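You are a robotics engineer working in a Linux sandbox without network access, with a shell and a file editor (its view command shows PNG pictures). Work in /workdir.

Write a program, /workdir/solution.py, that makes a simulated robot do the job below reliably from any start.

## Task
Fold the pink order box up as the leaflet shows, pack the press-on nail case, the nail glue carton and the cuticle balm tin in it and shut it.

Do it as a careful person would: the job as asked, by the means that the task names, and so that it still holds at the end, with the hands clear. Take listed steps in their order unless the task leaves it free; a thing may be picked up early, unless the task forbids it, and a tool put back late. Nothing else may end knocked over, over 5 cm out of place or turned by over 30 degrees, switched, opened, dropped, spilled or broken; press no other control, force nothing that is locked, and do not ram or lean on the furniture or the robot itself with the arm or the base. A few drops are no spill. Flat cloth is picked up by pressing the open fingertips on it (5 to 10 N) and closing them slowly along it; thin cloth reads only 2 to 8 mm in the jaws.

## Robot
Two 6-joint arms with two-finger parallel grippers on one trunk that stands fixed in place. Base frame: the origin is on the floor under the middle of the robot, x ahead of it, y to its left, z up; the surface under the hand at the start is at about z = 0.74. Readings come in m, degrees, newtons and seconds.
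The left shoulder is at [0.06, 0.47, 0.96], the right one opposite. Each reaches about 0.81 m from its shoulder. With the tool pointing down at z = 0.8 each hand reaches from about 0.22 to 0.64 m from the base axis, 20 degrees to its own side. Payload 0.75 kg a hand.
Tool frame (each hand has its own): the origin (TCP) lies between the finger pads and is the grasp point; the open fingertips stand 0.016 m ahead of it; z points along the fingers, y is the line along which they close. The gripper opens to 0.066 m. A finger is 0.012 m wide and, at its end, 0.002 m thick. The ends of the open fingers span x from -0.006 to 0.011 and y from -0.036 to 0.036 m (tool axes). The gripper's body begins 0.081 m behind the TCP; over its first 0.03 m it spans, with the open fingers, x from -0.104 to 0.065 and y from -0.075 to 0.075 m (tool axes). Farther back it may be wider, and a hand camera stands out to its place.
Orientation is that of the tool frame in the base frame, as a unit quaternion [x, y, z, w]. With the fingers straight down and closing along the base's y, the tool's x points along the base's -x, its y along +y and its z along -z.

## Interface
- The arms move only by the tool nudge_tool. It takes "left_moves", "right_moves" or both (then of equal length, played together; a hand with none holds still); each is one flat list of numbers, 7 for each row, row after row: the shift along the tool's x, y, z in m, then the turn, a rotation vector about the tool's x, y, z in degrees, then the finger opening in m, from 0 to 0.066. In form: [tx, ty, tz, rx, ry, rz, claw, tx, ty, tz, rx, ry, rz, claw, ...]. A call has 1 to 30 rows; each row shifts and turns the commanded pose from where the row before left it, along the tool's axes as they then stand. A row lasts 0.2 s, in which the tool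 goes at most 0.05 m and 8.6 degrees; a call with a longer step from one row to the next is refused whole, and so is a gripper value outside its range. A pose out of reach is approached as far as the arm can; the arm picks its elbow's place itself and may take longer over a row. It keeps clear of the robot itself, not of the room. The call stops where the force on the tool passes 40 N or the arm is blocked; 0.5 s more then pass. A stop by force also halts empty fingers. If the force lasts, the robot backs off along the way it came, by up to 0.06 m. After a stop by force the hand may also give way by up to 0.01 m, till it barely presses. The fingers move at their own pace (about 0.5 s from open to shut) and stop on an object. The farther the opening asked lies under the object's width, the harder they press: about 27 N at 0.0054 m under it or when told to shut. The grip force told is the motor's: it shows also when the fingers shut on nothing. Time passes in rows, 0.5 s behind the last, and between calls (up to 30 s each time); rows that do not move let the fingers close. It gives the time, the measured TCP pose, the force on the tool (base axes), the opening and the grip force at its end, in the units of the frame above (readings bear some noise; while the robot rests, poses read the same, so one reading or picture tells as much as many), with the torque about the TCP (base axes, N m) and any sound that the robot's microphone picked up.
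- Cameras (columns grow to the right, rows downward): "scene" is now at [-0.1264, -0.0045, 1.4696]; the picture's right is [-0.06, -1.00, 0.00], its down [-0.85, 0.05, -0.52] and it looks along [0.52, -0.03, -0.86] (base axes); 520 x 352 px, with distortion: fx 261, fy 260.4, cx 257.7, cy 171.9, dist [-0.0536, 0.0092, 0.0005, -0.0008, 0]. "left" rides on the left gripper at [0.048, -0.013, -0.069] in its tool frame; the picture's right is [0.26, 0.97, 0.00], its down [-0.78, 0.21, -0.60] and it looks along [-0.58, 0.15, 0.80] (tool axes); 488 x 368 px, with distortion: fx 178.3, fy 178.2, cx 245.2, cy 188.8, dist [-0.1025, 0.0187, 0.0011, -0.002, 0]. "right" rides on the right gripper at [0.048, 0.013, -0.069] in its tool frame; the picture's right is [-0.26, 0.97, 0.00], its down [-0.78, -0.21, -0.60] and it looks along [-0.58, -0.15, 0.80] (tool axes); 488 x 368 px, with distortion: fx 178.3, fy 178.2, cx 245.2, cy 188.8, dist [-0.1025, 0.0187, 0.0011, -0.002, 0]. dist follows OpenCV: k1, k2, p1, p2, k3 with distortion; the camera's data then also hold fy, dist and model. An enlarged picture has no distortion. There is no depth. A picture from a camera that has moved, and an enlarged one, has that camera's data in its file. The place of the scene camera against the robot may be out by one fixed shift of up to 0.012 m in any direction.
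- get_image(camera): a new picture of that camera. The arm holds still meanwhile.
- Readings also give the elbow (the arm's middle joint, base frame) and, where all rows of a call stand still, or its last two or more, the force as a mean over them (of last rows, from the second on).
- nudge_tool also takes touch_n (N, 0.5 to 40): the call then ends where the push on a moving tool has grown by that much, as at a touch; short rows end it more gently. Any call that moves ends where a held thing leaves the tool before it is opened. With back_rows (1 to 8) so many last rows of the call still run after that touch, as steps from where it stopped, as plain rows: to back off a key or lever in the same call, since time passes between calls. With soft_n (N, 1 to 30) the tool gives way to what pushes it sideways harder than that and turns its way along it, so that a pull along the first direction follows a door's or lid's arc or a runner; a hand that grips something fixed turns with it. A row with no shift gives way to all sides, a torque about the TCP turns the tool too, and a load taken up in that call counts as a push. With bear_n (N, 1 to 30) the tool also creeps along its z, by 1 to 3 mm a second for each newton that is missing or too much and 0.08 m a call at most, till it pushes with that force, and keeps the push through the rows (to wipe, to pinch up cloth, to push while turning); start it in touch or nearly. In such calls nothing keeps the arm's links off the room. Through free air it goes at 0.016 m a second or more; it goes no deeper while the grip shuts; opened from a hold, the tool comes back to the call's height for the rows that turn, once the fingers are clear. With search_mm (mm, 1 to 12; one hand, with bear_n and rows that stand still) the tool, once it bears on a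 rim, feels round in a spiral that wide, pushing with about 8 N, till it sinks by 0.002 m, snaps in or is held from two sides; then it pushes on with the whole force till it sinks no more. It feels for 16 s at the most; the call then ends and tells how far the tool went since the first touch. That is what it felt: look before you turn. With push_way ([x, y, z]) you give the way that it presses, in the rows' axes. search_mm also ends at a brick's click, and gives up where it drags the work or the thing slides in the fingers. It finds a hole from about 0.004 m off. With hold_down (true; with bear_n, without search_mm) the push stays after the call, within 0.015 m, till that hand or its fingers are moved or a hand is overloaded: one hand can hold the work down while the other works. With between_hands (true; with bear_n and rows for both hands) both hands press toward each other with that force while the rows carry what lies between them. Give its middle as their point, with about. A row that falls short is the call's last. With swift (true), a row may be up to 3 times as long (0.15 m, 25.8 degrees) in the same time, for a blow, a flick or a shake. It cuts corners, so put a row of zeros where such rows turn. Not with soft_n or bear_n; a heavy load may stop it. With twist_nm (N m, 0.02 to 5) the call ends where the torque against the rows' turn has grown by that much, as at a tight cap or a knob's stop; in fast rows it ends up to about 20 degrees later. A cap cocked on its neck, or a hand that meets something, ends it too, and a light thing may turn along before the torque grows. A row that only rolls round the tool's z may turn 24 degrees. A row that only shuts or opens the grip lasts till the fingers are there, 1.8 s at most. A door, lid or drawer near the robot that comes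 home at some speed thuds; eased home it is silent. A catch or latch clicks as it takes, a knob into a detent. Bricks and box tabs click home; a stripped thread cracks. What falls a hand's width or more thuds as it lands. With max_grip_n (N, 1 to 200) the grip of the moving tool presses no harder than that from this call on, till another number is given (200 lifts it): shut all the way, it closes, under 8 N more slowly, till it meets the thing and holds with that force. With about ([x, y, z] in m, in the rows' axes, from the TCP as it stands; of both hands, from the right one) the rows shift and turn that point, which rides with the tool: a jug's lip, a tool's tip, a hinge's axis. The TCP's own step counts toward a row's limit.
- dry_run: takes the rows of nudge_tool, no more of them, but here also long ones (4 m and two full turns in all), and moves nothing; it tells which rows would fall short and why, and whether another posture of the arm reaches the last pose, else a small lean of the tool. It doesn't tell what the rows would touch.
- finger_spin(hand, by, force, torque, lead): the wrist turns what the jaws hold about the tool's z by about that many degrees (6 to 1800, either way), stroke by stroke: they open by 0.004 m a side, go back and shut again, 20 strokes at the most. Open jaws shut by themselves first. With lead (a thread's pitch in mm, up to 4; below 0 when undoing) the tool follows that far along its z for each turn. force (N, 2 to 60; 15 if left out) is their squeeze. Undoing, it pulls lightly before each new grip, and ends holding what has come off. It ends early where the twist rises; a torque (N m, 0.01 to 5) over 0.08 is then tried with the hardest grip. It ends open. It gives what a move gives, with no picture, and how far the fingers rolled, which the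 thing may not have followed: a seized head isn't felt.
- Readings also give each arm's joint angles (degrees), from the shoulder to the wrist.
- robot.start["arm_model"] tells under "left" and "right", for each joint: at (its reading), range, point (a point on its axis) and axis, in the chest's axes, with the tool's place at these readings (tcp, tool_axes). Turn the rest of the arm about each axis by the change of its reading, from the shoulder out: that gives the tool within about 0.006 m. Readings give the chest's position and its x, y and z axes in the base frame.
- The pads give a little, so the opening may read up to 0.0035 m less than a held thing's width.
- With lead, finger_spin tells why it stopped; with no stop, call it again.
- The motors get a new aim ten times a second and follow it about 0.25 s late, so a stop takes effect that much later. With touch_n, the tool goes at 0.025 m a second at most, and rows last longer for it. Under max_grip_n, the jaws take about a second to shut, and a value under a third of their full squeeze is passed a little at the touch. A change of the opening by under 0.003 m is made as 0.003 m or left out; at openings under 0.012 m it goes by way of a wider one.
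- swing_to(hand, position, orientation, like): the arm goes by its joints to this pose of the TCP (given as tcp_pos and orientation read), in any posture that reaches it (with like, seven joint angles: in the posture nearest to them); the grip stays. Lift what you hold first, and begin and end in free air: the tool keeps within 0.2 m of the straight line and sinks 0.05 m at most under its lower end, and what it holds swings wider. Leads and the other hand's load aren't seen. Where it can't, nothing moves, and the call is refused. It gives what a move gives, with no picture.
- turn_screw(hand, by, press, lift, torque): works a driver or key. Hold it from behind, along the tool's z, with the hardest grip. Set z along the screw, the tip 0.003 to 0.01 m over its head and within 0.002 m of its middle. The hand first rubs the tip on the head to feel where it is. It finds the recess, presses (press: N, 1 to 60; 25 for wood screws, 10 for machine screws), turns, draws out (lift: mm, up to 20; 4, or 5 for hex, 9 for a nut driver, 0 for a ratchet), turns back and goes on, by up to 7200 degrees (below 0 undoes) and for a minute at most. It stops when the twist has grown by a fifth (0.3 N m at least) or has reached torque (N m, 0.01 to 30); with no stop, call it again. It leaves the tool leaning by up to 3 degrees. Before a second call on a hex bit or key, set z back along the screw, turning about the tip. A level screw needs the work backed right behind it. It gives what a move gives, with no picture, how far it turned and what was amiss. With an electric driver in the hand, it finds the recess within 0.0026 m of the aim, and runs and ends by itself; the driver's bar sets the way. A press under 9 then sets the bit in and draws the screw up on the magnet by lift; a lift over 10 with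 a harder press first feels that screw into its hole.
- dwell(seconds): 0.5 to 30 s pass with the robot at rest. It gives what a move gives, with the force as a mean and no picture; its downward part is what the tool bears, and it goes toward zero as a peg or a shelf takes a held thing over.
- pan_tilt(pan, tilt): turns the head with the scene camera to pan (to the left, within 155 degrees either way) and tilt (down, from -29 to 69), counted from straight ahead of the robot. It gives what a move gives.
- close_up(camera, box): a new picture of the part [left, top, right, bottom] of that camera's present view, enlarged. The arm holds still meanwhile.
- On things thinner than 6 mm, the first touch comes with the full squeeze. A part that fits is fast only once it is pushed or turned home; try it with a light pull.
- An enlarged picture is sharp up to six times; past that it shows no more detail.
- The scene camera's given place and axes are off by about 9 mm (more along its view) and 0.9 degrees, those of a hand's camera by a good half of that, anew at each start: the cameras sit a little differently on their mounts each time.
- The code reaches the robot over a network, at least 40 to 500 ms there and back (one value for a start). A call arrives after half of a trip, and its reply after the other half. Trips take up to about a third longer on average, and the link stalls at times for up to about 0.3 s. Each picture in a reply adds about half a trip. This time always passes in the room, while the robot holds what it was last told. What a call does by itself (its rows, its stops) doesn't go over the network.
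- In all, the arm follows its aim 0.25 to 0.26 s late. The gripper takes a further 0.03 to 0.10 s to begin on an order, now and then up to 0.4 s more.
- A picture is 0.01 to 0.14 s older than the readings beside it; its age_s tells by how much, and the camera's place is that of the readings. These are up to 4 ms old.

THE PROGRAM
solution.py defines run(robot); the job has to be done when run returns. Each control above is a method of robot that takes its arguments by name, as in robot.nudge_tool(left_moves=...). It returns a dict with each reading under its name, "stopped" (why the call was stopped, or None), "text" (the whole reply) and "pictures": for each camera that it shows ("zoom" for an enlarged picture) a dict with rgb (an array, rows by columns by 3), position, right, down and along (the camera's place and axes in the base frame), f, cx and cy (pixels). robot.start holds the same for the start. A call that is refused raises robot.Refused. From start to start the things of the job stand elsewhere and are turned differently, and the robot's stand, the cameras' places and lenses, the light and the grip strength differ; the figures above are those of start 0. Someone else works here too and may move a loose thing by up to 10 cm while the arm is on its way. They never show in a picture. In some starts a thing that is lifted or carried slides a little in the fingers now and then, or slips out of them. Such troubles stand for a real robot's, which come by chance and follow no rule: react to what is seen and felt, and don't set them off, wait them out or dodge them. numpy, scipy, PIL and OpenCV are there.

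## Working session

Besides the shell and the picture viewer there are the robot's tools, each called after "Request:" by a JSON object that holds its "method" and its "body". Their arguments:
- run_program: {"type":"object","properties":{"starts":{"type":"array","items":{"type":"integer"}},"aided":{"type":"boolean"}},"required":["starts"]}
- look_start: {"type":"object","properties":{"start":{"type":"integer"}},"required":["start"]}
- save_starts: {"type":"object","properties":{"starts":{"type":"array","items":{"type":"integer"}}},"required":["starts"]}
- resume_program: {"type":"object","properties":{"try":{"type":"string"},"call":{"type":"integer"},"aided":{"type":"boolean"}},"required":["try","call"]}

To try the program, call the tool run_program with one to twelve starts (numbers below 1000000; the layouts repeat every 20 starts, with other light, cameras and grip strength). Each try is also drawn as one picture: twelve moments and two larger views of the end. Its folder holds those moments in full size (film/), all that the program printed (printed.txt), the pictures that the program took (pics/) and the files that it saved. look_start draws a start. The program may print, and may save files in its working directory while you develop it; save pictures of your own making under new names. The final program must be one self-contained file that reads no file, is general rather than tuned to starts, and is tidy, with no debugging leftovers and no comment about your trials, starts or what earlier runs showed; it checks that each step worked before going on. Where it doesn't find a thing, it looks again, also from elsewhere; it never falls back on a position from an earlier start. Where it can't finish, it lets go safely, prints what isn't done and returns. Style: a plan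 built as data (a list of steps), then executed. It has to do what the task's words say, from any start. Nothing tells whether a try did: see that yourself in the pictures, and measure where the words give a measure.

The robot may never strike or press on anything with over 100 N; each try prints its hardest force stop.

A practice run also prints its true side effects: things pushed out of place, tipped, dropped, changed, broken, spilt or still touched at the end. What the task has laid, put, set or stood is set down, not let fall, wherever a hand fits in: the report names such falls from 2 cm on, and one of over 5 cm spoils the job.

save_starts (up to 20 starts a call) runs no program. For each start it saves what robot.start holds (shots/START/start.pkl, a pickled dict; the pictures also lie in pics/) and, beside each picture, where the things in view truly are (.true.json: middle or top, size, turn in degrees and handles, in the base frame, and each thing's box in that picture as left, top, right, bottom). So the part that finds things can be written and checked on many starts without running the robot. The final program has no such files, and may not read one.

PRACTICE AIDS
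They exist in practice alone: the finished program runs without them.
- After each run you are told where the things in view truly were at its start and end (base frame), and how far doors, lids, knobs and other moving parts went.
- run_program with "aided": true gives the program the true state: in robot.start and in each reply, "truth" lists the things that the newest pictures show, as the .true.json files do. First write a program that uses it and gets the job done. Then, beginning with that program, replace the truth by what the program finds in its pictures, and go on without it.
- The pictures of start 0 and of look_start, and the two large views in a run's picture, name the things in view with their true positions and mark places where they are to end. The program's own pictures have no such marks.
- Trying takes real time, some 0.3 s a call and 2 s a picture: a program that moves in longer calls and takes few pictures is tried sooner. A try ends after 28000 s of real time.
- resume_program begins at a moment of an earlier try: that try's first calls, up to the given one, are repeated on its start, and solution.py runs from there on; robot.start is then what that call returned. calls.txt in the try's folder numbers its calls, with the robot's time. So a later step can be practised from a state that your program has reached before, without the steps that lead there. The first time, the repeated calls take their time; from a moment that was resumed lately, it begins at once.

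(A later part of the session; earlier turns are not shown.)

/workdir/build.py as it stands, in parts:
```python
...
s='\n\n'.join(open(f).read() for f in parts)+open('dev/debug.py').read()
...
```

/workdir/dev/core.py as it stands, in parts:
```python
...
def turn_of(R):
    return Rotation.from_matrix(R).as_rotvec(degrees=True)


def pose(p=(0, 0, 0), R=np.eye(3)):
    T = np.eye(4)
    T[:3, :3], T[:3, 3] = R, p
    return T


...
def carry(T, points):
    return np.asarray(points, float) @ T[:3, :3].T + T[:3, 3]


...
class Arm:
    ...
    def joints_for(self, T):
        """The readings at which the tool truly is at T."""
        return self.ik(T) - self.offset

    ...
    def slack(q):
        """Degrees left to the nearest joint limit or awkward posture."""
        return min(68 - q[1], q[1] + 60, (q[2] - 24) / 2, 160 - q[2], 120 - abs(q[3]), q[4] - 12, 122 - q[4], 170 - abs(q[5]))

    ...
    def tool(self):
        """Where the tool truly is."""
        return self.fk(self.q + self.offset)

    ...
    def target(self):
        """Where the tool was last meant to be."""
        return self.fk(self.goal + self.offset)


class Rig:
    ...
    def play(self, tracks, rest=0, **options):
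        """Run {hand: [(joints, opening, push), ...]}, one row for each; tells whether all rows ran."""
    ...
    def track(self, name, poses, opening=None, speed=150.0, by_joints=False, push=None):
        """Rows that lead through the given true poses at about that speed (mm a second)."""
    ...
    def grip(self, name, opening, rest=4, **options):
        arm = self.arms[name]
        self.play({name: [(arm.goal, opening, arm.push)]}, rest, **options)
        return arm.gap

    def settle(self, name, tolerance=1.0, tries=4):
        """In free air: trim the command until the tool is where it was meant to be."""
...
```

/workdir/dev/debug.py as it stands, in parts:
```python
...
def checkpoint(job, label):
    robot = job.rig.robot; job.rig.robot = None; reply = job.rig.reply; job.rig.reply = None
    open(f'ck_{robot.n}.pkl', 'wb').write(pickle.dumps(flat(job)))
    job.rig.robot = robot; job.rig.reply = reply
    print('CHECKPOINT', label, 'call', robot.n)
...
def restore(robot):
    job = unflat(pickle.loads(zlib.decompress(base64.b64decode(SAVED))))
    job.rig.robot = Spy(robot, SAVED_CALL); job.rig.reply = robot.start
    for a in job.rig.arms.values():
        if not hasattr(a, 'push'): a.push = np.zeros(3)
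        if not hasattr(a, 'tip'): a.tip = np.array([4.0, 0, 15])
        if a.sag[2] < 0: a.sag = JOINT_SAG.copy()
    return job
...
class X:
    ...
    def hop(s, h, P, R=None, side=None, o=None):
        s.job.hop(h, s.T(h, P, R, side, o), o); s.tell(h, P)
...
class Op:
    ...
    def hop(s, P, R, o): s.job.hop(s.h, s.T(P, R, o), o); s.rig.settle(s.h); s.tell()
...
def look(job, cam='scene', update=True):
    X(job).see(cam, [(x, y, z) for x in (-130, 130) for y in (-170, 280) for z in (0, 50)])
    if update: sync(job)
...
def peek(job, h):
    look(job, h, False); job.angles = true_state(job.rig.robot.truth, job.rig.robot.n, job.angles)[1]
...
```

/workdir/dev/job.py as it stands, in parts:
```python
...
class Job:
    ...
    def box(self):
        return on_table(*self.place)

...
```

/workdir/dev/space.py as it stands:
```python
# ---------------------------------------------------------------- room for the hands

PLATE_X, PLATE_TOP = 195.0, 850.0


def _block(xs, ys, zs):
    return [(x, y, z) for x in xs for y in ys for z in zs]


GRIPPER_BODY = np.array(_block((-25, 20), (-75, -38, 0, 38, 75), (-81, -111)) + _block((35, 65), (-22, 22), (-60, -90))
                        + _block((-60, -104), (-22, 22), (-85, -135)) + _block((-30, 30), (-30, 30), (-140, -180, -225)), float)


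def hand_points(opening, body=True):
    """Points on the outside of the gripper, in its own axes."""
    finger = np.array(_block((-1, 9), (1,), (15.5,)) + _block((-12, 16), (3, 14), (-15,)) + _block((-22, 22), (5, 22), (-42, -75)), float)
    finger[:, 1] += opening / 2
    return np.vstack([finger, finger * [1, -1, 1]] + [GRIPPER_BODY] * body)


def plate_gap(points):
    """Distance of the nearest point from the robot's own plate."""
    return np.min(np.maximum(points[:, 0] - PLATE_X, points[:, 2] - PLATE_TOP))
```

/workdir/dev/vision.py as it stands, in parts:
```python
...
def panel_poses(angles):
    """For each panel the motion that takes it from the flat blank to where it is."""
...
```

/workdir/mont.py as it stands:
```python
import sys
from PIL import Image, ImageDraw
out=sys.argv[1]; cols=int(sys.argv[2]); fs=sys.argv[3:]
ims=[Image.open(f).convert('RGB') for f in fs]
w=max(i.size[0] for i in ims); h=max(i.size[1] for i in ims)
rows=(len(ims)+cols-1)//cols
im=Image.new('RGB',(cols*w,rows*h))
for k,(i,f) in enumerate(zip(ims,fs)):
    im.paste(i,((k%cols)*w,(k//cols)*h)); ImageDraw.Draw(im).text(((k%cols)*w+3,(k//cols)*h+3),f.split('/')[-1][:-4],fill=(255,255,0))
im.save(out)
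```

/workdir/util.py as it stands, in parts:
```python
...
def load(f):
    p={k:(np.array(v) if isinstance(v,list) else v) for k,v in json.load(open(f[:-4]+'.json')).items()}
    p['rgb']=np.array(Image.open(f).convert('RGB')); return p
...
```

```bash
cd /workdir && cat dev/debug.py e.py build.py
```

```text
# ---- development aids
import pickle, base64, zlib
np.set_printoptions(precision=2, suppress=True, linewidth=170)
class Spy:
    def __init__(self, robot, n=0):
        self._r, self.n, self.start, self.Refused, self.truth = robot, n, robot.start, robot.Refused, {}; self.said = {}
    def __getattr__(self, name):
        f = getattr(self._r, name)
        def call(**kw):
            r = f(**kw); self.n += 1
            for t in r.get('truth', []) if r.get('pictures') else []: self.truth[t['name']] = dict(t, n=self.n)
            extra = [l for l in r['text'].split('\n') if not l.startswith(('left_', 'right_', 'chest', 'head', 'time_s', 'taken', 'stops so far', 'hardest press')) and 'joints allow' not in l]
            if extra and name not in ('close_up', 'get_image'): print('   #', self.n, extra)
            return r
        return call
    def told(self):
        out = []
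        for k, t in self.truth.items():
            if t['n'] != self.n: continue
            if k == 'pink order box':
                v = f"box {t['centre']} {t['yaw']} tilt {t['tilt']}"
                if v != self.said.get(k): out.append(v); self.said[k] = v
            elif 'now' in t and abs(t['now'] - self.said.get(k, 0)) > 0.5: out.append(f"{k[15:]} {t['now']}"); self.said[k] = t['now']
        return '; '.join(out)
def checkpoint(job, label):
    robot = job.rig.robot; job.rig.robot = None; reply = job.rig.reply; job.rig.reply = None
    open(f'ck_{robot.n}.pkl', 'wb').write(pickle.dumps(flat(job)))
    job.rig.robot = robot; job.rig.reply = reply
    print('CHECKPOINT', label, 'call', robot.n)
def flat(o):
    if type(o).__module__ not in ('builtins', 'numpy') and hasattr(o, '__dict__'): return ('@', type(o).__name__, flat(o.__dict__))
    if isinstance(o, dict): return {k: flat(v) for k, v in o.items()}
    if isinstance(o, list): return [flat(v) for v in o]
    return o
def unflat(o):
    if isinstance(o, tuple) and len(o) == 3 and isinstance(o[0], str) and o[0] == '@':
        x = object.__new__(globals()[o[1]]); x.__dict__.update(unflat(o[2])); return x
    if isinstance(o, dict): return {k: unflat(v) for k, v in o.items()}
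    if isinstance(o, list): return [unflat(v) for v in o]
    return o
def restore(robot):
    job = unflat(pickle.loads(zlib.decompress(base64.b64decode(SAVED))))
    job.rig.robot = Spy(robot, SAVED_CALL); job.rig.reply = robot.start
    for a in job.rig.arms.values():
        if not hasattr(a, 'push'): a.push = np.zeros(3)
        if not hasattr(a, 'tip'): a.tip = np.array([4.0, 0, 15])
        if a.sag[2] < 0: a.sag = JOINT_SAG.copy()
    return job
def tipoff(side, o): return np.array([4, side * (o / 2 + 0.6), 15.5])
class X:
    def __init__(s, job): s.job = job; s.rig = job.rig; s.side = {'left': 0, 'right': 0}; s.R = {}
    def T(s, h, P, R=None, side=None, o=None):
        a = s.rig.arms[h]; o = a.opening if o is None else o
        R = s.R[h] = (inverse(s.job.box) @ a.target)[:3, :3] if R is None else R
        if side == 'low': side = -1 if R[2, 1] > 0 else 1
        if side is not None: s.side[h] = side
        return s.job.box @ pose(np.array(P, float) - R @ tipoff(s.side[h], o), R)
    def tell(s, h, P=None):
        a = s.rig.arms[h]; M = inverse(s.job.box) @ a.tool; B = s.job.box[:3, :3]
        print(h[0], '' if P is None else np.round(P, 1), 'is', carry(M, tipoff(s.side[h], a.gap)).round(1), 'rot', (B.T @ turn_of(a.tool[:3, :3] @ a.target[:3, :3].T)).round(1), 'F', (B.T @ a.force).round(1), 'gap %.1f' % a.gap)
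    def hop(s, h, P, R=None, side=None, o=None):
        s.job.hop(h, s.T(h, P, R, side, o), o); s.tell(h, P)
    def go(s, h, P, R=None, side=None, o=None, speed=60, settle=0, quiet=0, F=None, **kw):
        if F is not None: kw['push'] = s.job.box[:3, :3] @ np.array(F, float)
        s.rig.move(h, [s.T(h, P, R, side, o)], o, speed=speed, **kw)
        if settle: s.rig.settle(h)
        if not quiet: s.tell(h, P)
    def see(s, cam='scene', pts=None):
        if cam == 'scene': p = s.job.zoom_on(carry(s.job.box, pts if pts is not None else [(x, y, z) for x in (-130, 130) for y in (-130, 130) for z in (0, 50)]))
        else: p = s.job.hand_picture(cam)
        print('   SEE', s.rig.robot.n, cam, s.rig.robot.told()); return p

def jac(a, q):
    T = a.fk(q); J = []
    for e in np.eye(6):
        D = a.fk(q + 0.01 * e); J.append(np.r_[(D[:3, 3] - T[:3, 3]) / 1000, np.radians(turn_of(D[:3, :3] @ T[:3, :3].T))] / np.radians(0.01))
    return np.array(J).T
def torques(a): return jac(a, a.q).T @ np.r_[a.force, a.moment]
TRUE_PTS = {'front': ('front wall', (0, -66.6), (0, -90.1)), 'top': ('wall top', (0, -113.6), (0, -117.1)), 'inner': ('inner wall', (0, -120.4), (0, -143.6)),
            'back': ('back wall', (0, 66.6), (0, 90.2)), 'lid': ('lid', (0, 113.7), (0, 175.2)), 'flap': ('lid flap', (0, 236.5), (0, 255.7))}
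for _h, _s in (('left', -1), ('right', 1)):
    TRUE_PTS.update({_h + ' side': (_h + ' side', (_s * 81.5, 0), (_s * 105.1, 0)), _h + ' front ear': (_h + ' front ear', (_s * 105.8, -63.2), (_s * 105, -92.5)),
                     _h + ' back ear': (_h + ' back ear', (_s * 105.8, 63.2), (_s * 105, 89.8)), _h + ' wing': (_h + ' lid wing', (_s * 77, 175.3), None)})
def true_state(truth, n=None, angles=None):
    """place (truth frame) and angles from the newest truth"""
    angles = dict(angles or {}); P, W = [], []
    for k, (nm, piv, cen) in TRUE_PTS.items():
        t = truth.get('pink order box ' + nm)
        if t and (n is None or t['n'] == n): angles[k] = t['now']
    poses = panel_poses(angles)
    for k, (nm, piv, cen) in TRUE_PTS.items():
        t = truth.get('pink order box ' + nm)
        if t and (n is None or t['n'] == n):
            P.append(carry(poses[k], [*piv, 1.5])); W.append(t['pivot'])
            if cen: P.append(carry(poses[k], [*cen, 1.5])); W.append(t['centre'])
    if len(P) < 4: return None, angles
    P, W = np.array(P)[:, :2], np.array(W)[:, :2] * 1000
    p, w = P - P.mean(0), W - W.mean(0)
    yaw = np.degrees(np.arctan2(np.sum(p[:, 0] * w[:, 1] - p[:, 1] * w[:, 0]), np.sum(p * w)))
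    return np.r_[W.mean(0) - rot_z(yaw)[:2, :2] @ P.mean(0), yaw], angles
def sync(job):
    r = job.rig.robot; place, job.angles = true_state(r.truth, r.n, job.angles)
    if place is None: return
    if not hasattr(job, 'D'): job.D = job.box @ inverse(on_table(*place)); print('D', job.place - place)
    B = job.D @ on_table(*place); new = np.r_[B[:2, 3], np.degrees(np.arctan2(B[1, 0], B[0, 0]))]
    new[2] = job.place[2] + wrap(new[2] - job.place[2])
    print('   moved', carry(inverse(job.box), B[:3, 3])[:2].round(1), round(new[2] - job.place[2], 1), 'now', new.round(1)); job.place = new
def AT(job, P, R, side, o):
    return job.box @ pose(np.array(P, float) - R @ lowtip(R, side, o), R)
def lowtip(R, side, o): return np.array([4 - np.clip(R[2, 0] * 100, -5, 5), side * (o / 2 + 0.6), 15.5])
def best_spin(job, h, poses):
    """poses: list of (P, R at spin variant 0 [tool +y from A to B], o); returns flip"""
    a = job.rig.arms[h]; sc = []
    for flip in (0, 1):
        Ts = [AT(job, P, R @ rot_z(180 * flip), 1 if flip else -1, o) for P, R, o in poses]
        sc.append((min(a.slack(a.joints_for(T)) for T in Ts), min(plate_gap(carry(T, hand_points(p[2]))) for T, p in zip(Ts, poses)), min(carry(T, GRIPPER_BODY)[:, 2].min() for T in Ts) - TABLE_Z))
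    return int(np.argmax([min(s[0], s[1], s[2] - 20) for s in sc]))
def jaws(heading, roll=0.0, pitch=0.0):
    """tool +y (A to B) along heading, fingers down; roll lifts B"""
    return rot_z(heading) @ rot_y(-roll) @ rot_x(pitch) @ np.array([[0, 1, 0], [1, 0, 0], [0, 0, -1.0]])
class Op:
    def __init__(s, job, h, poses, flip=None):
        s.job, s.h, s.a, s.rig = job, h, job.rig.arms[h], job.rig
        f = best_spin(job, h, poses); s.flip = f if flip is None else flip; s.side = 1 if s.flip else -1
    def T(s, P, R, o): return AT(s.job, P, R @ rot_z(180 * s.flip), s.side, o)
    def tell(s, tag=''):
        a = s.a; M = inverse(s.job.box) @ a.tool; B = s.job.box[:3, :3]
        s.at = carry(M, lowtip(M, s.side, a.gap))
        if tag: print(' ', tag, s.at.round(1), 'err', (B.T @ (a.tool[:3, 3] - a.target[:3, 3])).round(1), 'F', (B.T @ a.force).round(0), 'gap %.1f' % a.gap)
    def hop(s, P, R, o): s.job.hop(s.h, s.T(P, R, o), o); s.rig.settle(s.h); s.tell()
    def go(s, poses, F=None, speed=60, tag='', settle=0, **kw):
        """poses (P, R, o[, told opening])"""
        a = s.a; track = []; goal, push, op = a.goal, a.push, a.opening
        for k, p in enumerate(poses):
            f = p[3] if len(p) > 3 and np.ndim(p[3]) else F; told = p[-1] if np.ndim(p[-1]) == 0 else p[2]
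            t = s.rig.track(s.h, [s.T(*p[:3])], None, speed, push=None if f is None else s.job.box[:3, :3] @ np.array(f, float))
            track += [(q, a.opening + (told - a.opening) * (j + 1) / len(t), f) for j, (q, _, f) in enumerate(t)]
            a.goal, a.opening, a.push = track[-1]
        a.goal, a.push, a.opening = goal, push, op
        a.tip = tipoff(s.side, poses[0][2])
        ok = s.rig.play({s.h: track}, **kw)
        if settle: s.rig.settle(s.h)
        s.tell(tag); return ok
def look(job, cam='scene', update=True):
    X(job).see(cam, [(x, y, z) for x in (-130, 130) for y in (-170, 280) for z in (0, 50)])
    if update: sync(job)
def drag_flat(job, h, at, heading, places, force=12):
    a = job.rig.arms[h]; R = jaws(heading); P = np.r_[at, 3.0] - 33 * R[:, 1]
    op = Op(job, h, [(P, R, 66)]); op.hop(P + [0, 0, 60], R, 66); op.go([(P + [0, 0, 8], R, 66)], settle=1)
    op.go([(P, R, 66)], F=[0, 0, -force], speed=30, tag='down')
    local = inverse(job.box) @ a.target
    job.rig.move(h, [on_table(*p) @ local for p in places], speed=60, rest=1); job.place = np.array(places[-1], float); op.tell('dragged')
    op.go([(P, R, 66)], F=[0, 0, 0]); op.go([(P + [0, 0, 60], R, 66)])
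def pick(job, h, maker, pitches=(0, 8, -8, 15, -15, 22, -22)):
    a = job.rig.arms[h]; best = None
    for pitch in pitches:
        for flip in (0, 1):
            poses = maker(pitch); Ts = [AT(job, P, R @ rot_z(180 * flip), 1 if flip else -1, o) for P, R, o in poses]
            qs = np.array([a.joints_for(T) for T in Ts])
            sc = (min(a.slack(q) for q in qs), min(plate_gap(carry(T, hand_points(p[2]))) for T, p in zip(Ts, poses)) - 10, min(carry(T, GRIPPER_BODY)[:, 2].min() for T in Ts) - TABLE_Z - 15)
            v = min(*sc, 8) - abs(pitch) * 0.2 - 1e-3 * np.abs(qs[:, 5]).max()
            if best is None or v > best[0]: best = (v, pitch, flip, sc)
    print('   pick', best[1:3], np.round(best[3])); return best[1:3]
def radial(job, h, P):
    d = carry(job.box, P) - job.rig.arms[h].shoulder; return np.degrees(np.arctan2(d[1], d[0])) - job.place[2]
def hold(job, h, at, tilt, force=18, daz=0, spin=0):
    x = X(job); P = np.r_[at, 3.0]; R = aim(radial(job, h, P) + daz, tilt, spin); a = job.rig.arms[h]; a.tip = np.array([4.0, 0, 15])
    job.hop(h, AT(job, P + [0, 0, 70], R, 0, 0), 0.0); job.rig.move(h, [AT(job, P + [0, 0, 8], R, 0, 0)]); job.rig.settle(h)
    job.rig.move(h, [AT(job, P, R, 0, 0)], speed=30, push=[0, 0, -force], rest=1); x.tell(h)
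def unhold(job, h, up=70):
    a = job.rig.arms[h]; T = a.target
    job.rig.move(h, [T], push=[0, 0, 0]); job.rig.move(h, [pose([0, 0, up]) @ T])

UP = np.array([0, 0, 1.0])
def cs(a): return np.cos(np.radians(a)), np.sin(np.radians(a))
def away(job, h): job.hop(h, PARK[h], 66.)
def carry_box(job, h, sx, places):
    heading = 90 - 90 * sx; lean = 90 - job.angles['left side' if sx < 0 else 'right side']
    mid = np.array([sx * (81.5 + 22 * np.tan(np.radians(lean))), 0, 23.0]); P = lambda o: mid - jaws(heading, -lean)[:, 1] * (o / 2 + 0.6)
    pitch, flip = pick(job, h, lambda p: [(P(36), jaws(heading, -lean, p), 36)]); R = jaws(heading, -lean, pitch)
    op = Op(job, h, [(P(36), R, 36)], flip); op.hop(P(36) + 60 * UP, R, 36); op.go([(P(36), R, 36)])
    job.rig.grip(h, 0, max_grip_n=200); op.tell('pinch')
    local = pose([0, 0, 3]) @ inverse(job.box) @ op.a.target
    job.rig.move(h, [on_table(*p) @ local for p in [job.place] + places], speed=60, rest=1); job.place = np.array(places[-1], float); job.rig.settle(h)
    job.rig.grip(h, 36); op.go([(P(36) + 60 * UP, R, 36)])
def peek(job, h):
    look(job, h, False); job.angles = true_state(job.rig.robot.truth, job.rig.robot.n, job.angles)[1]
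def lift_and_sweep(job, h, name, at, heading, L, k, top, wait, tilt=10, pitches=(0, 8, -8, 15, -15, 22, -22), preload=9):
    u = rot_z(heading)[:, 0]; C = np.r_[at, 1.5]; r = L - 10
    rad = lambda th: u * cs(th)[0] + UP * cs(th)[1]; tan = lambda th: rad(th + 90)
    pitch, flip = pick(job, h, lambda p: [(P, jaws(heading + 180, t, p), o) for P, t, o in ((C + (L + 8) * u, 2.4, 66), (C + r * UP, tilt, 40), (C + r * rad(top), tilt, 36))], pitches)
    J = lambda t: jaws(heading + 180, t, pitch); R = J(2.4); out = C + (L + 5.6) * u - 1.3 * UP
    op = Op(job, h, [(out, R, 66)], flip); op.hop(out + 60 * UP, R, 66)
    for attempt in range(4):
        op.go([(out + 8 * UP, R, 66)], settle=1)
        op.go([(out, R, 66)], F=-6 * UP, speed=30, rest=1, tag='down'); dz = (op.at - out)[2] * UP
        if job.angles[name] > 4: break
        op.go([(out - 5 * u + dz, R, 58, -preload * u - 2 * UP)], speed=30, rest=3, tag='edge', max_grip_n=200)
        op.go([(C + dz + (L + 0.6) * rad(th) - 1.2 * tan(th), R, 58, -preload * rad(th / 2) + min(th, 14 + 0.4 * (th - 14)) * k / L * tan(th)) for th in (2, 4, 7, 10, 14, 18, 22, 26, 30, 34)], rest=1, tag='lifted'); peek(job, h)
        op.go([(C + dz + (L + 0.6) * rad(th), R, 58, -3 * rad(th)) for th in (26, 18)] + [(C + dz + (L + 6) * rad(15), R, 66, 0 * UP)]); peek(job, h)
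    def way(th):
        t = np.interp(th, [20, 70], [2.4, tilt]); psi = min(t + 5.7, 90 - th); edge = C + L * rad(th) - 2 * tan(th); d = min(10, (edge[2] - 1.5) / max(cs(psi)[0], 0.1))
        return edge - d * rad(90 - psi) + dz, J(t), float(np.interp(th, [45, 90], [58, 36]))
    force = lambda th: (8 + 0.4 * th) * k / np.interp(th, [60, 85], [L, r]) * tan(th) - np.interp(th, [30, 60], [7, 0]) * rad(th)
    th0 = job.angles[name]
    op.go([(*way(th0), -7 * u)], rest=2, tag='under', speed=30)
    op.go([(*way(th), force(th)) for th in np.linspace(th0 + 4, top, 26)], rest=2, tag='swept'); peek(job, h)
    if wait: job.rig.read(job.rig.robot.dwell(seconds=wait)); op.tell('held'); peek(job, h)
    op.go([(*way(th)[:2], 36, 0 * UP) for th in np.arange(top - 10, 0.6 * top - 25, -10)]); op.go([(op.at + 10 * u + 60 * UP, J(tilt), 36)]); peek(job, h)
def fold_ear(job, h, sx, sy, top=160, wait=10, pitches=(0, 8, -8, 15, -15, 22, -22), z=24):
    heading = 90 - 90 * sx; r = 36; C = np.array([sx * 81.5, sy * 63.2, z]); x, y = np.array([sx, 0, 0.]), np.array([0, sy, 0.])
    def way(th, R):
        c, s = cs(th); along, normal = c * y - s * x, s * y + c * x
        depth = (47 - z) / -R[2, 2]; pts = np.array([(4 + a * (5 + 0.31 * d), -(b * (1.4 + 0.31 * d) + 0.1 * d - 0.6), -d) for a in (-1, 1) for b in (0, 1) for d in (0, depth)]) - lowtip(R, -1, 0) * [1, 0, 0]
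        P = C + r * along + normal * (1.5 + np.max(-(pts @ R.T) @ normal))
        return P, R, float(np.clip(83 + np.interp(th, [60, 100], [12, 0]) - P @ x, 0, 66))
    pitch, flip = pick(job, h, lambda p: [way(th, jaws(heading, 0, p)) for th in (0, 90, top)], pitches); R = jaws(heading, 0, pitch)
    start = way(0, R)[0] + 18 * x
    op = Op(job, h, [(start, R, 0)], flip); op.hop(start + 55 * UP, R, 0); op.go([(start, R, 0)])
    op.go([way(th, R) for th in np.arange(0, 101, 8)], tag='100', max_grip_n=200); look(job, h, False)
    op.go([way(th, R) for th in np.linspace(105, top, 10)], tag='top', rest=2); look(job, h, False)
    if wait: job.rig.robot.dwell(seconds=wait)
    op.go([way(th, R) for th in np.linspace(top - 10, 75, 9)]); P, _, o = way(75, R); op.go([(P + 4 * y + 55 * UP, R, o)])
def run(robot):
    job=restore(robot)
    hold(job,'left',(10,-45),35)
    lift_and_sweep(job,'right','right side',(81.5,42),0,47.2,7,138,20)
    checkpoint(job,'right side')
    if job.angles['right side']<60: return
    fold_ear(job,'right',1,1,pitches=(-15,15)); peek(job,'right')
    checkpoint(job,'ear')
"""build.py exp.py [run_dir call] : glue dev files + experiment (+ saved state) into solution.py"""
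import sys,base64,zlib,os
parts=[f for f in ('dev/core.py','dev/vision.py','dev/space.py','dev/job.py') if os.path.exists(f)]
s='\n\n'.join(open(f).read() for f in parts)+open('dev/debug.py').read()
if len(sys.argv)>2:
    s+=f"SAVED_CALL={sys.argv[3]}\nSAVED='"+base64.b64encode(zlib.compress(open(f'runs/{sys.argv[2]}/ck_{sys.argv[3]}.pkl','rb').read())).decode()+"'\n"
open('solution.py','w').write(s+open(sys.argv[1]).read())
```

View /workdir/start0/pics/000_scene.png

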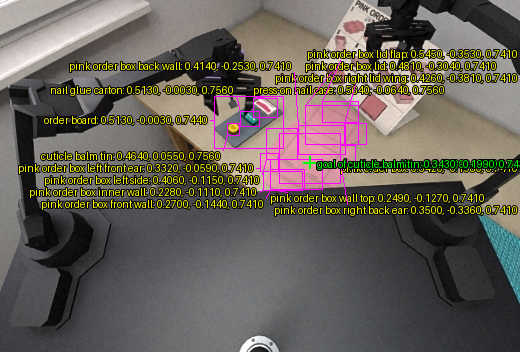

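```bash
cd /workdir && ls runs/029_start5 runs/029_start5/pics | head -60 && ls v && python3 -c "
import json
d=json.load(open('shots/5/pics/000_scene.true.json')) if __import__('os').path.exists('shots/5/pics/000_scene.true.json') else None
for t in d['things']: print(t)
"; ls shots/5 shots/5/*
```

```text
runs/029_start5:
calls.txt
ck_191.pkl
ck_202.pkl
film
film.png
pics
printed.txt
solution.py

runs/029_start5/pics:
205_zoom.json
205_zoom.png
221_right.json
221_right.png
223_right.json
223_right.png
230_right.json
230_right.png
233_right.json
233_right.png
236_right.json
236_right.png
241_right.json
241_right.png
243_right.json
243_right.png
248_right.json
248_right.png
a.png
all0.png
all1.png
b.png
{'name': 'pink order box', 'centre': [0.327, -0.139, 0.741], 'size': [0.163, 0.133, 0.003], 'yaw': -146.0, 'tilt': 0, 'foot_top_z': [0.74, 0.743], 'box': [272, 202, 334, 258]}
{'name': 'press-on nail case', 'centre': [0.509, -0.004, 0.756], 'size': [0.08, 0.045, 0.017], 'yaw': -132.0, 'tilt': 0, 'foot_top_z': [0.748, 0.765], 'box': [251, 171, 275, 191]}
{'name': 'pink order box inside', 'top': [0.328, -0.14, 0.743], 'size': [0.136, 0.096], 'yaw': -146.0}
{'name': 'nail glue carton', 'centre': [0.45, 0.05, 0.756], 'size': [0.07, 0.026, 0.017], 'yaw': -132.0, 'tilt': 0, 'foot_top_z': [0.748, 0.765], 'box': [238, 184, 257, 202]}
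{'name': 'cuticle balm tin', 'centre': [0.394, 0.1, 0.756], 'size': [0.042, 0.042, 0.017], 'yaw': -132.0, 'tilt': 0, 'foot_top_z': [0.748, 0.765], 'box': [226, 198, 238, 211]}
{'name': 'pink order box left front ear', 'centre': [0.362, -0.003, 0.741], 'handles': [[0.341, 0.01, 0.741]], 'moves': 'turns', 'axis': [0.83, 0.56, 0.0], 'pivot': [0.379, -0.027, 0.741], 'now': -0.0, 'shut_open': [90.0, 0.0], 'box': [251, 208, 272, 225]}
{'name': 'order board', 'centre': [0.45, 0.05, 0.744], 'size': [0.12, 0.24, 0.008], 'yaw': -132.0, 'tilt': 0, 'foot_top_z': [0.74, 0.748], 'box': [211, 168, 282, 226]}
{'name': 'pink order box back wall', 'centre': [0.378, -0.214, 0.741], 'moves': 'turns', 'axis': [-0.83, -0.56, 0.0], 'pivot': [0.364, -0.194, 0.741], 'now': -0.0, 'shut_open': [90.0, 0.0], 'box': [304, 197, 345, 237]}
{'name': 'pink order box right side', 'centre': [0.24, -0.198, 0.741], 'moves': 'turns', 'axis': [-0.56, 0.83, 0.0], 'pivot': [0.259, -0.185, 0.741], 'now': -0.0, 'shut_open': [90.0, 0.0], 'box': [303, 238, 344, 260]}
{'name': 'pink order box front wall', 'centre': [0.276, -0.064, 0.741], 'moves': 'turns', 'axis': [0.83, 0.56, 0.0], 'pivot': [0.289, -0.084, 0.741], 'now': -0.0, 'shut_open': [90.0, 0.0], 'box': [259, 219, 302, 259]}
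{'name': 'pink order box inner wall', 'centre': [0.246, -0.02, 0.741], 'handles': [[0.238, -0.008, 0.741]], 'moves': 'turns', 'axis': [0.83, 0.56, 0.0], 'pivot': [0.259, -0.039, 0.741], 'now': 0.0, 'shut_open': [90.0, 0.0], 'box': [247, 227, 281, 258]}
{'name': 'pink order box left side', 'centre': [0.414, -0.08, 0.741], 'moves': 'turns', 'axis': [0.56, -0.83, 0.0], 'pivot': [0.394, -0.093, 0.741], 'now': -0.0, 'shut_open': [90.0, 0.0], 'box': [266, 193, 302, 218]}
{'name': 'pink order box wall top', 'centre': [0.261, -0.042, 0.741], 'moves': 'turns', 'axis': [0.83, 0.56, 0.0], 'pivot': [0.263, -0.045, 0.741], 'now': -0.0, 'shut_open': [90.0, 0.0], 'box': [259, 225, 283, 258]}
{'name': 'pink order box right back ear', 'centre': [0.29, -0.272, 0.741], 'handles': [[0.305, -0.286, 0.741]], 'moves': 'turns', 'axis': [-0.83, -0.56, 0.0], 'pivot': [0.275, -0.251, 0.741], 'now': 0.0, 'shut_open': [90.0, 0.0], 'box': [334, 231, 353, 249]}
{'name': 'pink order box right front ear', 'centre': [0.188, -0.121, 0.741], 'handles': [[0.179, -0.1, 0.741]], 'moves': 'turns', 'axis': [0.83, 0.56, 0.0], 'pivot': [0.204, -0.146, 0.741], 'now': -0.0, 'shut_open': [90.0, 0.0]}
{'name': 'pink order box left back ear', 'centre': [0.464, -0.154, 0.741], 'handles': [[0.467, -0.176, 0.741]], 'moves': 'turns', 'axis': [-0.83, -0.56, 0.0], 'pivot': [0.45, -0.132, 0.741], 'now': 0.0, 'shut_open': [90.0, 0.0], 'box': [295, 190, 313, 201]}
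shots/5/start.pkl

shots/5:
pics
start.pkl

shots/5/pics:
000_left.json
000_left.png
000_left.true.json
000_right.json
000_right.png
000_right.true.json
000_scene.json
000_scene.png
000_scene.true.json
```

```bash
cd /workdir && cat tops.py && python3 tops.py 5 0 7 12 3 19; python3 - <<'E'
import json,glob
keys={}
for f in glob.glob('shots/*/pics/000_scene.true.json'):
    for t in json.load(open(f))['things']:
        keys.setdefault(t['name'],set()).update(t.keys())
for k,v in keys.items(): print(k,sorted(v))
E
python3 -c "import mujoco" ; nproc; free -g; which gcc g++ cc; python3 -c "import numba"
```

```text
import sys,pickle,json
exec(open('dev/core.py').read()); exec(open('dev/vision.py').read())
ims=[]
for s in map(int,sys.argv[1:]):
    d=pickle.load(open(f'shots/{s}/start.pkl','rb')); p=Picture(d['pictures']['scene'])
    k=3.0; xs=np.arange(950,50,-k); ys=np.arange(600,-900,-k)
    v=p.top_view(xs,ys,743).astype(np.uint8).copy()
    P=lambda x,y:(int((600-y)/k),int((950-x)/k))
    for sy,c in ((470,(0,0,255)),(-470,(255,0,0))):
        for r in (597,700): cv2.circle(v,P(60,sy),int(r/k),c,1)
    cv2.line(v,P(190,500),P(190,-750),(255,255,0),1)
    t=json.load(open(f'shots/{s}/pics/000_scene.true.json'))['things']
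    for o in t:
        if o['name']=='pink order box':
            B=on_table(o['centre'][0]*1000,o['centre'][1]*1000,o['yaw'])
            for pn in PANELS.values():
                c=carry(B,[(x,y,0) for x,y in pn[3]]); cv2.polylines(v,[np.array([P(*q[:2]) for q in c])],True,(160,0,160),1)
            cv2.putText(v,f"{s} {o['centre'][:2]} {o['yaw']}",(3,14),0,0.45,(255,255,0),1)
    ims.append(v)
while len(ims)%3: ims.append(ims[0]*0)
cv2.imwrite('v/a.png',np.vstack([np.hstack(ims[i:i+3]) for i in range(0,len(ims),3)])[...,::-1])
pink order box ['box', 'centre', 'foot_top_z', 'name', 'size', 'tilt', 'yaw']
press-on nail case ['box', 'centre', 'foot_top_z', 'name', 'size', 'tilt', 'yaw']
pink order box inside ['name', 'size', 'top', 'yaw']
nail glue carton ['box', 'centre', 'foot_top_z', 'name', 'size', 'tilt', 'yaw']
cuticle balm tin ['box', 'centre', 'foot_top_z', 'name', 'size', 'tilt', 'yaw']
pink order box back wall ['axis', 'box', 'centre', 'moves', 'name', 'now', 'pivot', 'shut_open']
pink order box right side ['axis', 'box', 'centre', 'moves', 'name', 'now', 'pivot', 'shut_open']
pink order box front wall ['axis', 'box', 'centre', 'moves', 'name', 'now', 'pivot', 'shut_open']
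pink order box right back ear ['axis', 'box', 'centre', 'handles', 'moves', 'name', 'now', 'pivot', 'shut_open']
pink order box left side ['axis', 'box', 'centre', 'moves', 'name', 'now', 'pivot', 'shut_open']
pink order box wall top ['axis', 'box', 'centre', 'moves', 'name', 'now', 'pivot', 'shut_open']
pink order box right front ear ['axis', 'box', 'centre', 'handles', 'moves', 'name', 'now', 'pivot', 'shut_open']
pink order box left back ear ['axis', 'box', 'centre', 'handles', 'moves', 'name', 'now', 'pivot', 'shut_open']
pink order box inner wall ['axis', 'box', 'centre', 'handles', 'moves', 'name', 'now', 'pivot', 'shut_open']
pink order box left front ear ['axis', 'box', 'centre', 'handles', 'moves', 'name', 'now', 'pivot', 'shut_open']
pink order box lid ['axis', 'box', 'centre', 'moves', 'name', 'now', 'pivot', 'shut_open']
order board ['box', 'centre', 'foot_top_z', 'name', 'size', 'tilt', 'yaw']
pink order box right lid wing ['axis', 'box', 'centre', 'handles', 'moves', 'name', 'now', 'pivot', 'shut_open']
pink order box left lid wing ['axis', 'box', 'centre', 'handles', 'moves', 'name', 'now', 'pivot', 'shut_open']
pink order box lid flap ['axis', 'box', 'centre', 'handles', 'moves', 'name', 'now', 'pivot', 'shut_open']
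order box leaflet ['box', 'centre', 'foot_top_z', 'name', 'size', 'tilt', 'yaw']
2
               total        used        free      shared  buff/cache   available
Mem:               3           0           3           0           0           3
Swap:              0           0           0which: no gcc in (/usr/local/sbin:/usr/local/bin:/usr/sbin:/usr/bin:/sbin:/bin)
which: no g++ in (/usr/local/sbin:/usr/local/bin:/usr/sbin:/usr/bin:/sbin:/bin)
which: no cc in (/usr/local/sbin:/usr/local/bin:/usr/sbin:/usr/bin:/sbin:/bin)
Traceback (most recent call last):
  File "<string>", line 1, in <module>
    import numba
ModuleNotFoundError: No module named 'numba'
```

View /workdir/v/a.png

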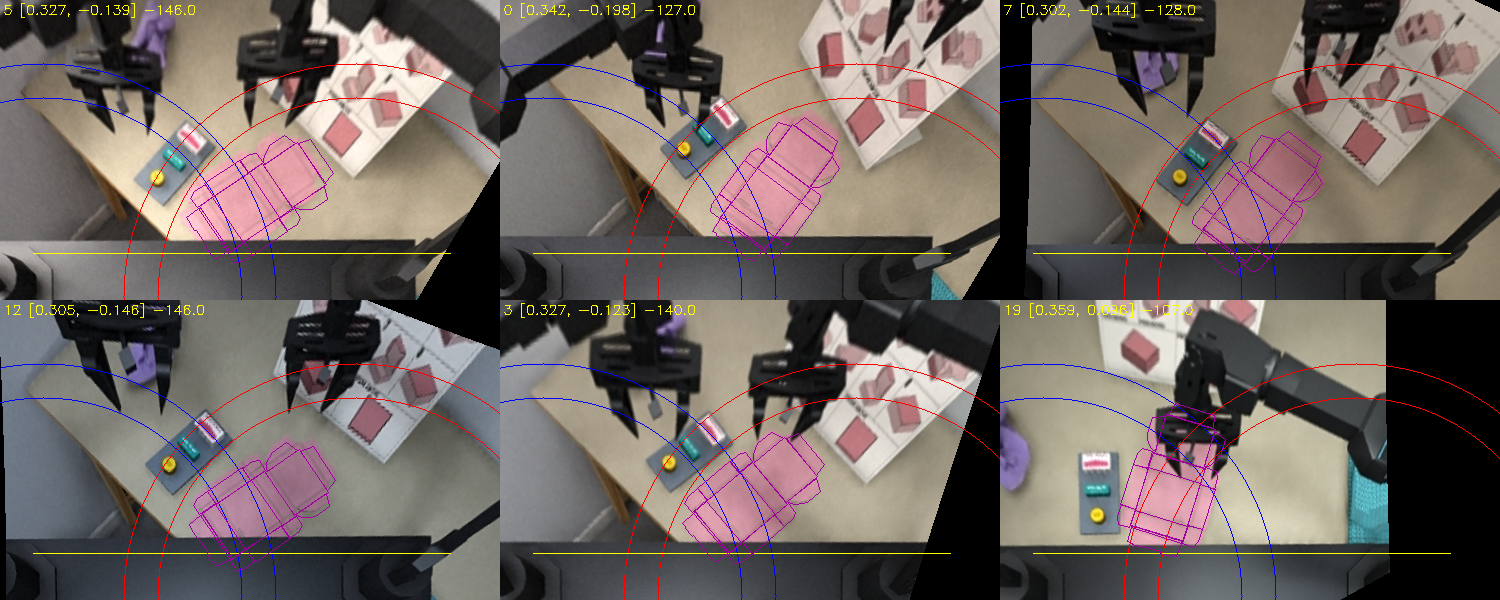

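```bash
cd /workdir
cat >> dev/debug.py <<'E'
def run_poses(job, h, poses, speed=60, tag='', settle=0, **kw):
    """poses: (T in box frame, opening[, force in box frame])"""
    rig = job.rig; a = rig.arms[h]; track = []; goal, push, op = a.goal, a.push, a.opening; B = job.box[:3, :3]
    for p in poses:
        t = rig.track(h, [job.box @ p[0]], None, speed, push=B @ np.array(p[2], float) if len(p) > 2 else None)
        track += [(q, a.opening + (p[1] - a.opening) * (j + 1) / len(t), f) for j, (q, _, f) in enumerate(t)]
        a.goal, a.opening, a.push = track[-1]
    a.goal, a.push, a.opening = goal, push, op
    ok = rig.play({h: track}, **kw)
    if settle: rig.settle(h)
    if tag: print(' ', tag, 'err', (B.T @ (a.tool[:3, 3] - a.target[:3, 3])).round(1), 'rot', (B.T @ turn_of(a.tool[:3, :3] @ a.target[:3, :3].T)).round(1), 'F', (B.T @ a.force).round(0), 'gap %.1f' % a.gap)
    return ok
def score(job, h, Ts, o=30):
    a = job.rig.arms[h]; Ts = [job.box @ T for T in Ts]; qs = np.array([a.joints_for(T) for T in Ts])
    jump = np.abs(np.diff(qs, axis=0)).max() if len(qs) > 1 else 0
    return (min(a.slack(q) for q in qs) - 99 * (jump > 120), min(plate_gap(carry(T, hand_points(o))) for T in Ts))
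def twist_ear(job, h, sx, sy, top=158, wait=10, r=40, z=33, flip=None):
    side = 'left' if sx < 0 else 'right'; name = f"{side} {'front' if sy < 0 else 'back'} ear"; lean = max(job.angles[side + ' side'], 82)
    def at(phi, flip, up=0, s=lean):
        zt = np.array([-sx, 0, 0.]); yt = np.array([0, 0, 1 - 2. * flip]); R = np.stack([np.cross(yt, zt), yt, zt], 1)
        return panel_poses({side + ' side': s, name: phi})[name] @ pose(np.array([sx * (81.5 + z + up), sy * (63.2 + r), 1.5]) - R @ [4, 0, 15], R)
    sc = [score(job, h, [at(p, f) for p in range(0, top + 1, 26)]) for f in (0, 1)]; print(np.round(sc))
    f = int(np.argmax([min(s[0], s[1], 15) for s in sc])) if flip is None else flip; p0, s0 = job.angles[name], job.angles[side + ' side']
    job.rig.arms[h].tip = np.array([4., 0, 15])
    job.hop(h, job.box @ at(p0, f, 50, s0), 30.); run_poses(job, h, [(at(p0, f, 0, s0), 30)], settle=1, tag='at')
    job.rig.grip(h, 0, max_grip_n=200)
    run_poses(job, h, [(at(p, f), 0) for p in np.linspace(p0, 90, 16)], tag='90'); peek(job, h)
    run_poses(job, h, [(at(p, f), 0) for p in np.linspace(95, top, 12)], tag='top', rest=1); peek(job, h)
    if wait: job.rig.robot.dwell(seconds=wait)
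    run_poses(job, h, [(at(p, f), 0) for p in np.linspace(top - 5, 90, 12)]); job.rig.grip(h, 22); run_poses(job, h, [(at(90, f, 45), 22)]); peek(job, h)
E
cat > e.py <<'E'
def run(robot):
    job=restore(robot); look(job); print(job.angles)
    twist_ear(job,'right',1,1); look(job)
    checkpoint(job,'ear')
    twist_ear(job,'right',-1,1); look(job)
    checkpoint(job,'ear2')
E
python3 build.py e.py 029_start5 191
```

```text
(no output)
```

Request:
{"method": "resume_program", "body": {"try": "029_start5", "call": 191, "aided": true}}

```text
start 5: the program ran to its end; ended at 477 s after 35 calls; force stops 0; side effects: none; picture: runs/030_start5/film.png
truly, at the start (base frame, m): pink order box middle [0.327, -0.139, 0.741], turned -146.0 degrees; press-on nail case middle [0.509, -0.004, 0.756], turned -132.0 degrees; pink order box inside top [0.328, -0.14, 0.743], turned -146.0 degrees; nail glue carton middle [0.45, 0.05, 0.756], turned -132.0 degrees; cuticle balm tin middle [0.394, 0.1, 0.756], turned -132.0 degrees; pink order box left front ear middle [0.362, -0.003, 0.741], turned to -0.0 degrees (shut 90.0, open 0.0); order board middle [0.45, 0.05, 0.744], turned -132.0 degrees; pink order box back wall middle [0.378, -0.214, 0.741], turned to -0.0 degrees (shut 90.0, open 0.0); pink order box right side middle [0.24, -0.198, 0.741], turned to -0.0 degrees (shut 90.0, open 0.0); pink order box front wall middle [0.276, -0.064, 0.741], turned to -0.0 degrees (shut 90.0, open 0.0); pink order box inner wall middle [0.246, -0.02, 0.741], turned to 0.0 degrees (shut 90.0, open 0.0); pink order box left side middle [0.414, -0.08, 0.741], turned to -0.0 degrees (shut 90.0, open 0.0); pink order box wall top middle [0.261, -0.042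, 0.741], turned to -0.0 degrees (shut 90.0, open 0.0); pink order box right back ear middle [0.29, -0.272, 0.741], turned to 0.0 degrees (shut 90.0, open 0.0); pink order box right front ear middle [0.188, -0.121, 0.741], turned to -0.0 degrees (shut 90.0, open 0.0); pink order box left back ear middle [0.464, -0.154, 0.741], turned to 0.0 degrees (shut 90.0, open 0.0)
truly, at the end (base frame, m): pink order box middle [0.322, -0.149, 0.742], turned -113.0 degrees; press-on nail case middle [0.509, -0.004, 0.756], turned -132.0 degrees; pink order box inside top [0.324, -0.149, 0.743], turned -113.0 degrees; nail glue carton middle [0.45, 0.05, 0.756], turned -132.0 degrees; cuticle balm tin middle [0.394, 0.1, 0.756], turned -132.0 degrees; pink order box front wall middle [0.239, -0.113, 0.742], turned to 0.8 degrees (shut 90.0, open 0.0); pink order box wall top middle [0.214, -0.103, 0.742], turned to -0.0 degrees (shut 90.0, open 0.0); pink order box left back ear middle [0.403, -0.117, 0.77], turned to 91.2 degrees (shut 90.0, open 0.0); pink order box right front ear middle [0.204, -0.19, 0.765], turned to 1.4 degrees (shut 90.0, open 0.0); pink order box inner wall middle [0.19, -0.093, 0.743], turned to -0.0 degrees (shut 90.0, open 0.0); pink order box right side middle [0.289, -0.227, 0.765], turned to 80.8 degrees (shut 90.0, open 0.0); pink order box left side middle [0.356, -0.069, 0.765], turned to 78.2 degrees (shut 90.0, open 0.0); pink order box left front ear middle [0.271, -0.033, 0.764], turned to -1.2 degrees (shut 90.0, open 0.0); pink order box back wall middle [0.405, -0.184, 0.742], turned to -0.2 degrees (shut 90.0, open 0.0); pink order box right back ear middle [0.363, -0.231, 0.769], turned to 76.6 degrees (shut 90.0, open 0.0); pink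 order box left lid wing middle [0.523, -0.131, 0.742], turned to 0.1 degrees (shut 90.0, open 0.0)
truly, parts that move: pink order box left front ear turns from 90 (shut) to 0 (open) degrees: -0 at the start, -1.2 to -0 on the way, -1.2 at the end; pink order box back wall turns from 90 (shut) to 0 (open) degrees: -0 at the start, -0.8 to -0 on the way, -0.2 at the end; pink order box right side turns from 90 (shut) to 0 (open) degrees: -0 at the start, -0 to 139.4 on the way, 80.8 at the end; pink order box front wall turns from 90 (shut) to 0 (open) degrees: -0 at the start, -0 to 1.8 on the way, 0.8 at the end; pink order box inner wall turns from 90 (shut) to 0 (open) degrees: 0 at the start, 0 to 0 on the way, -0 at the end; pink order box left side turns from 90 (shut) to 0 (open) degrees: -0 at the start, -0 to 82.3 on the way, 78.2 at the end; pink order box wall top turns from 90 (shut) to 0 (open) degrees: -0 at the start, -0 to -0 on the way, -0 at the end; pink order box right back ear turns from 90 (shut) to 0 (open) degrees: 0 at the start, -10.1 to 128.6 on the way, 76.6 at the end
   SEE 192 scene box [0.336, -0.146, 0.741] -127.0 tilt 0; right front ear -1.0; right side 83.0; right back ear -1.0; left front ear -1.2; left side 76.6; left back ear -1.2
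   moved [-5.4  2.4] 3.4 now [ 329.6 -146.  -127. ]
{'front': 0.0, 'top': -0.0, 'inner': -0.0, 'back': 0.0, 'lid': 0.0, 'flap': -0.0, 'left side': 76.6, 'left front ear': -1.2, 'left back ear': -1.2, 'left wing': 0.1, 'right side': 83.0, 'right front ear': -1.0, 'right back ear': -1.0, 'right wing': 0.0}
[[  16.   28.]
 [-104.   34.]]
  at err [-0.7  0.   0.5] rot [ 0.1  0.  -0. ] F [ 3. -1. -4.] gap 30.1
  90 err [ 1.   1.9 -0.1] rot [ 0.2 -0.   0.2] F [-7.  2. -2.] gap 1.8
   SEE 202 right box [0.336, -0.147, 0.741] -127.0 tilt 0; right side 83.7; right back ear 90.2
   # 203 ['stopped in row 13 (right hand): the arm was blocked (hand on the other arm); the commanded pose is now the measured one']
  top err [0. 0. 0.] rot [0. 0. 0.] F [ 4.  0. -1.] gap 1.8
   SEE 204 right box [0.323, -0.15, 0.742] -117.0 tilt 0; right front ear 3.0; right side 79.9; right back ear 128.6
   SEE 209 right box [0.323, -0.145, 0.742] -114.0 tilt 0; front wall 1.0; right front ear 1.4; right side 80.8; right back ear 76.7
   SEE 210 scene 
   moved [  7.  -11.4] 12.8 now [ 316.4 -144.7 -114.1]
CHECKPOINT ear call 210
[[  15.  118.]
 [-106.   72.]]
  at err [-0.6  0.1 -0.3] rot [ 0.   0.1 -0.1] F [ 0. -0. -3.] gap 29.9
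  90 err [1.5 1.2 0.1] rot [-0.1  0.2 -0.2] F [-8.  4. -4.] gap 1.8
   SEE 218 right box [0.321, -0.147, 0.742] -114.0 tilt 0; right front ear 2.9; left side 82.2; left back ear 89.9
  top err [2.6 3.4 3.5] rot [ 0.1  0.2 -0. ] F [12. -2.  0.] gap 1.8
   SEE 220 right box [0.322, -0.147, 0.743] -114.0 tilt 1; right front ear 3.5; left side 80.8; left back ear 157.6
   SEE 225 right box [0.322, -0.149, 0.742] -113.0 tilt 0; right front ear 1.4; left side 78.2; left back ear 91.2
   SEE 226 scene 
   moved [3.4 0.7] 0.9 now [ 315.6 -148.2 -113.3]
CHECKPOINT ear2 call 226
```

```bash
cd /workdir
ls runs/030_start5 runs/030_start5/pics runs/030_start5/film; python3 mont.py v/a.png 2 $(ls runs/030_start5/pics/*zoom.png | tail -2) $(ls runs/030_start5/pics/*right.png | tail -5 | head -2)
```

```text
runs/030_start5:
calls.txt
ck_210.pkl
ck_226.pkl
film
film.png
pics
printed.txt
solution.py

runs/030_start5/film:
00_325s.png
01_343s.png
02_343s.png
03_361s.png
04_388s.png
05_388s.png
06_411s.png
07_411s.png
08_434s.png
09_458s.png
10_458s.png
11_477s.png

runs/030_start5/pics:
238_right.json
238_right.png
239_zoom.json
239_zoom.png
250_right.json
250_right.png
252_right.json
252_right.png
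258_right.json
258_right.png
259_zoom.json
259_zoom.png
267_right.json
267_right.png
270_right.json
270_right.png
275_right.json
275_right.png
276_zoom.json
276_zoom.png
```

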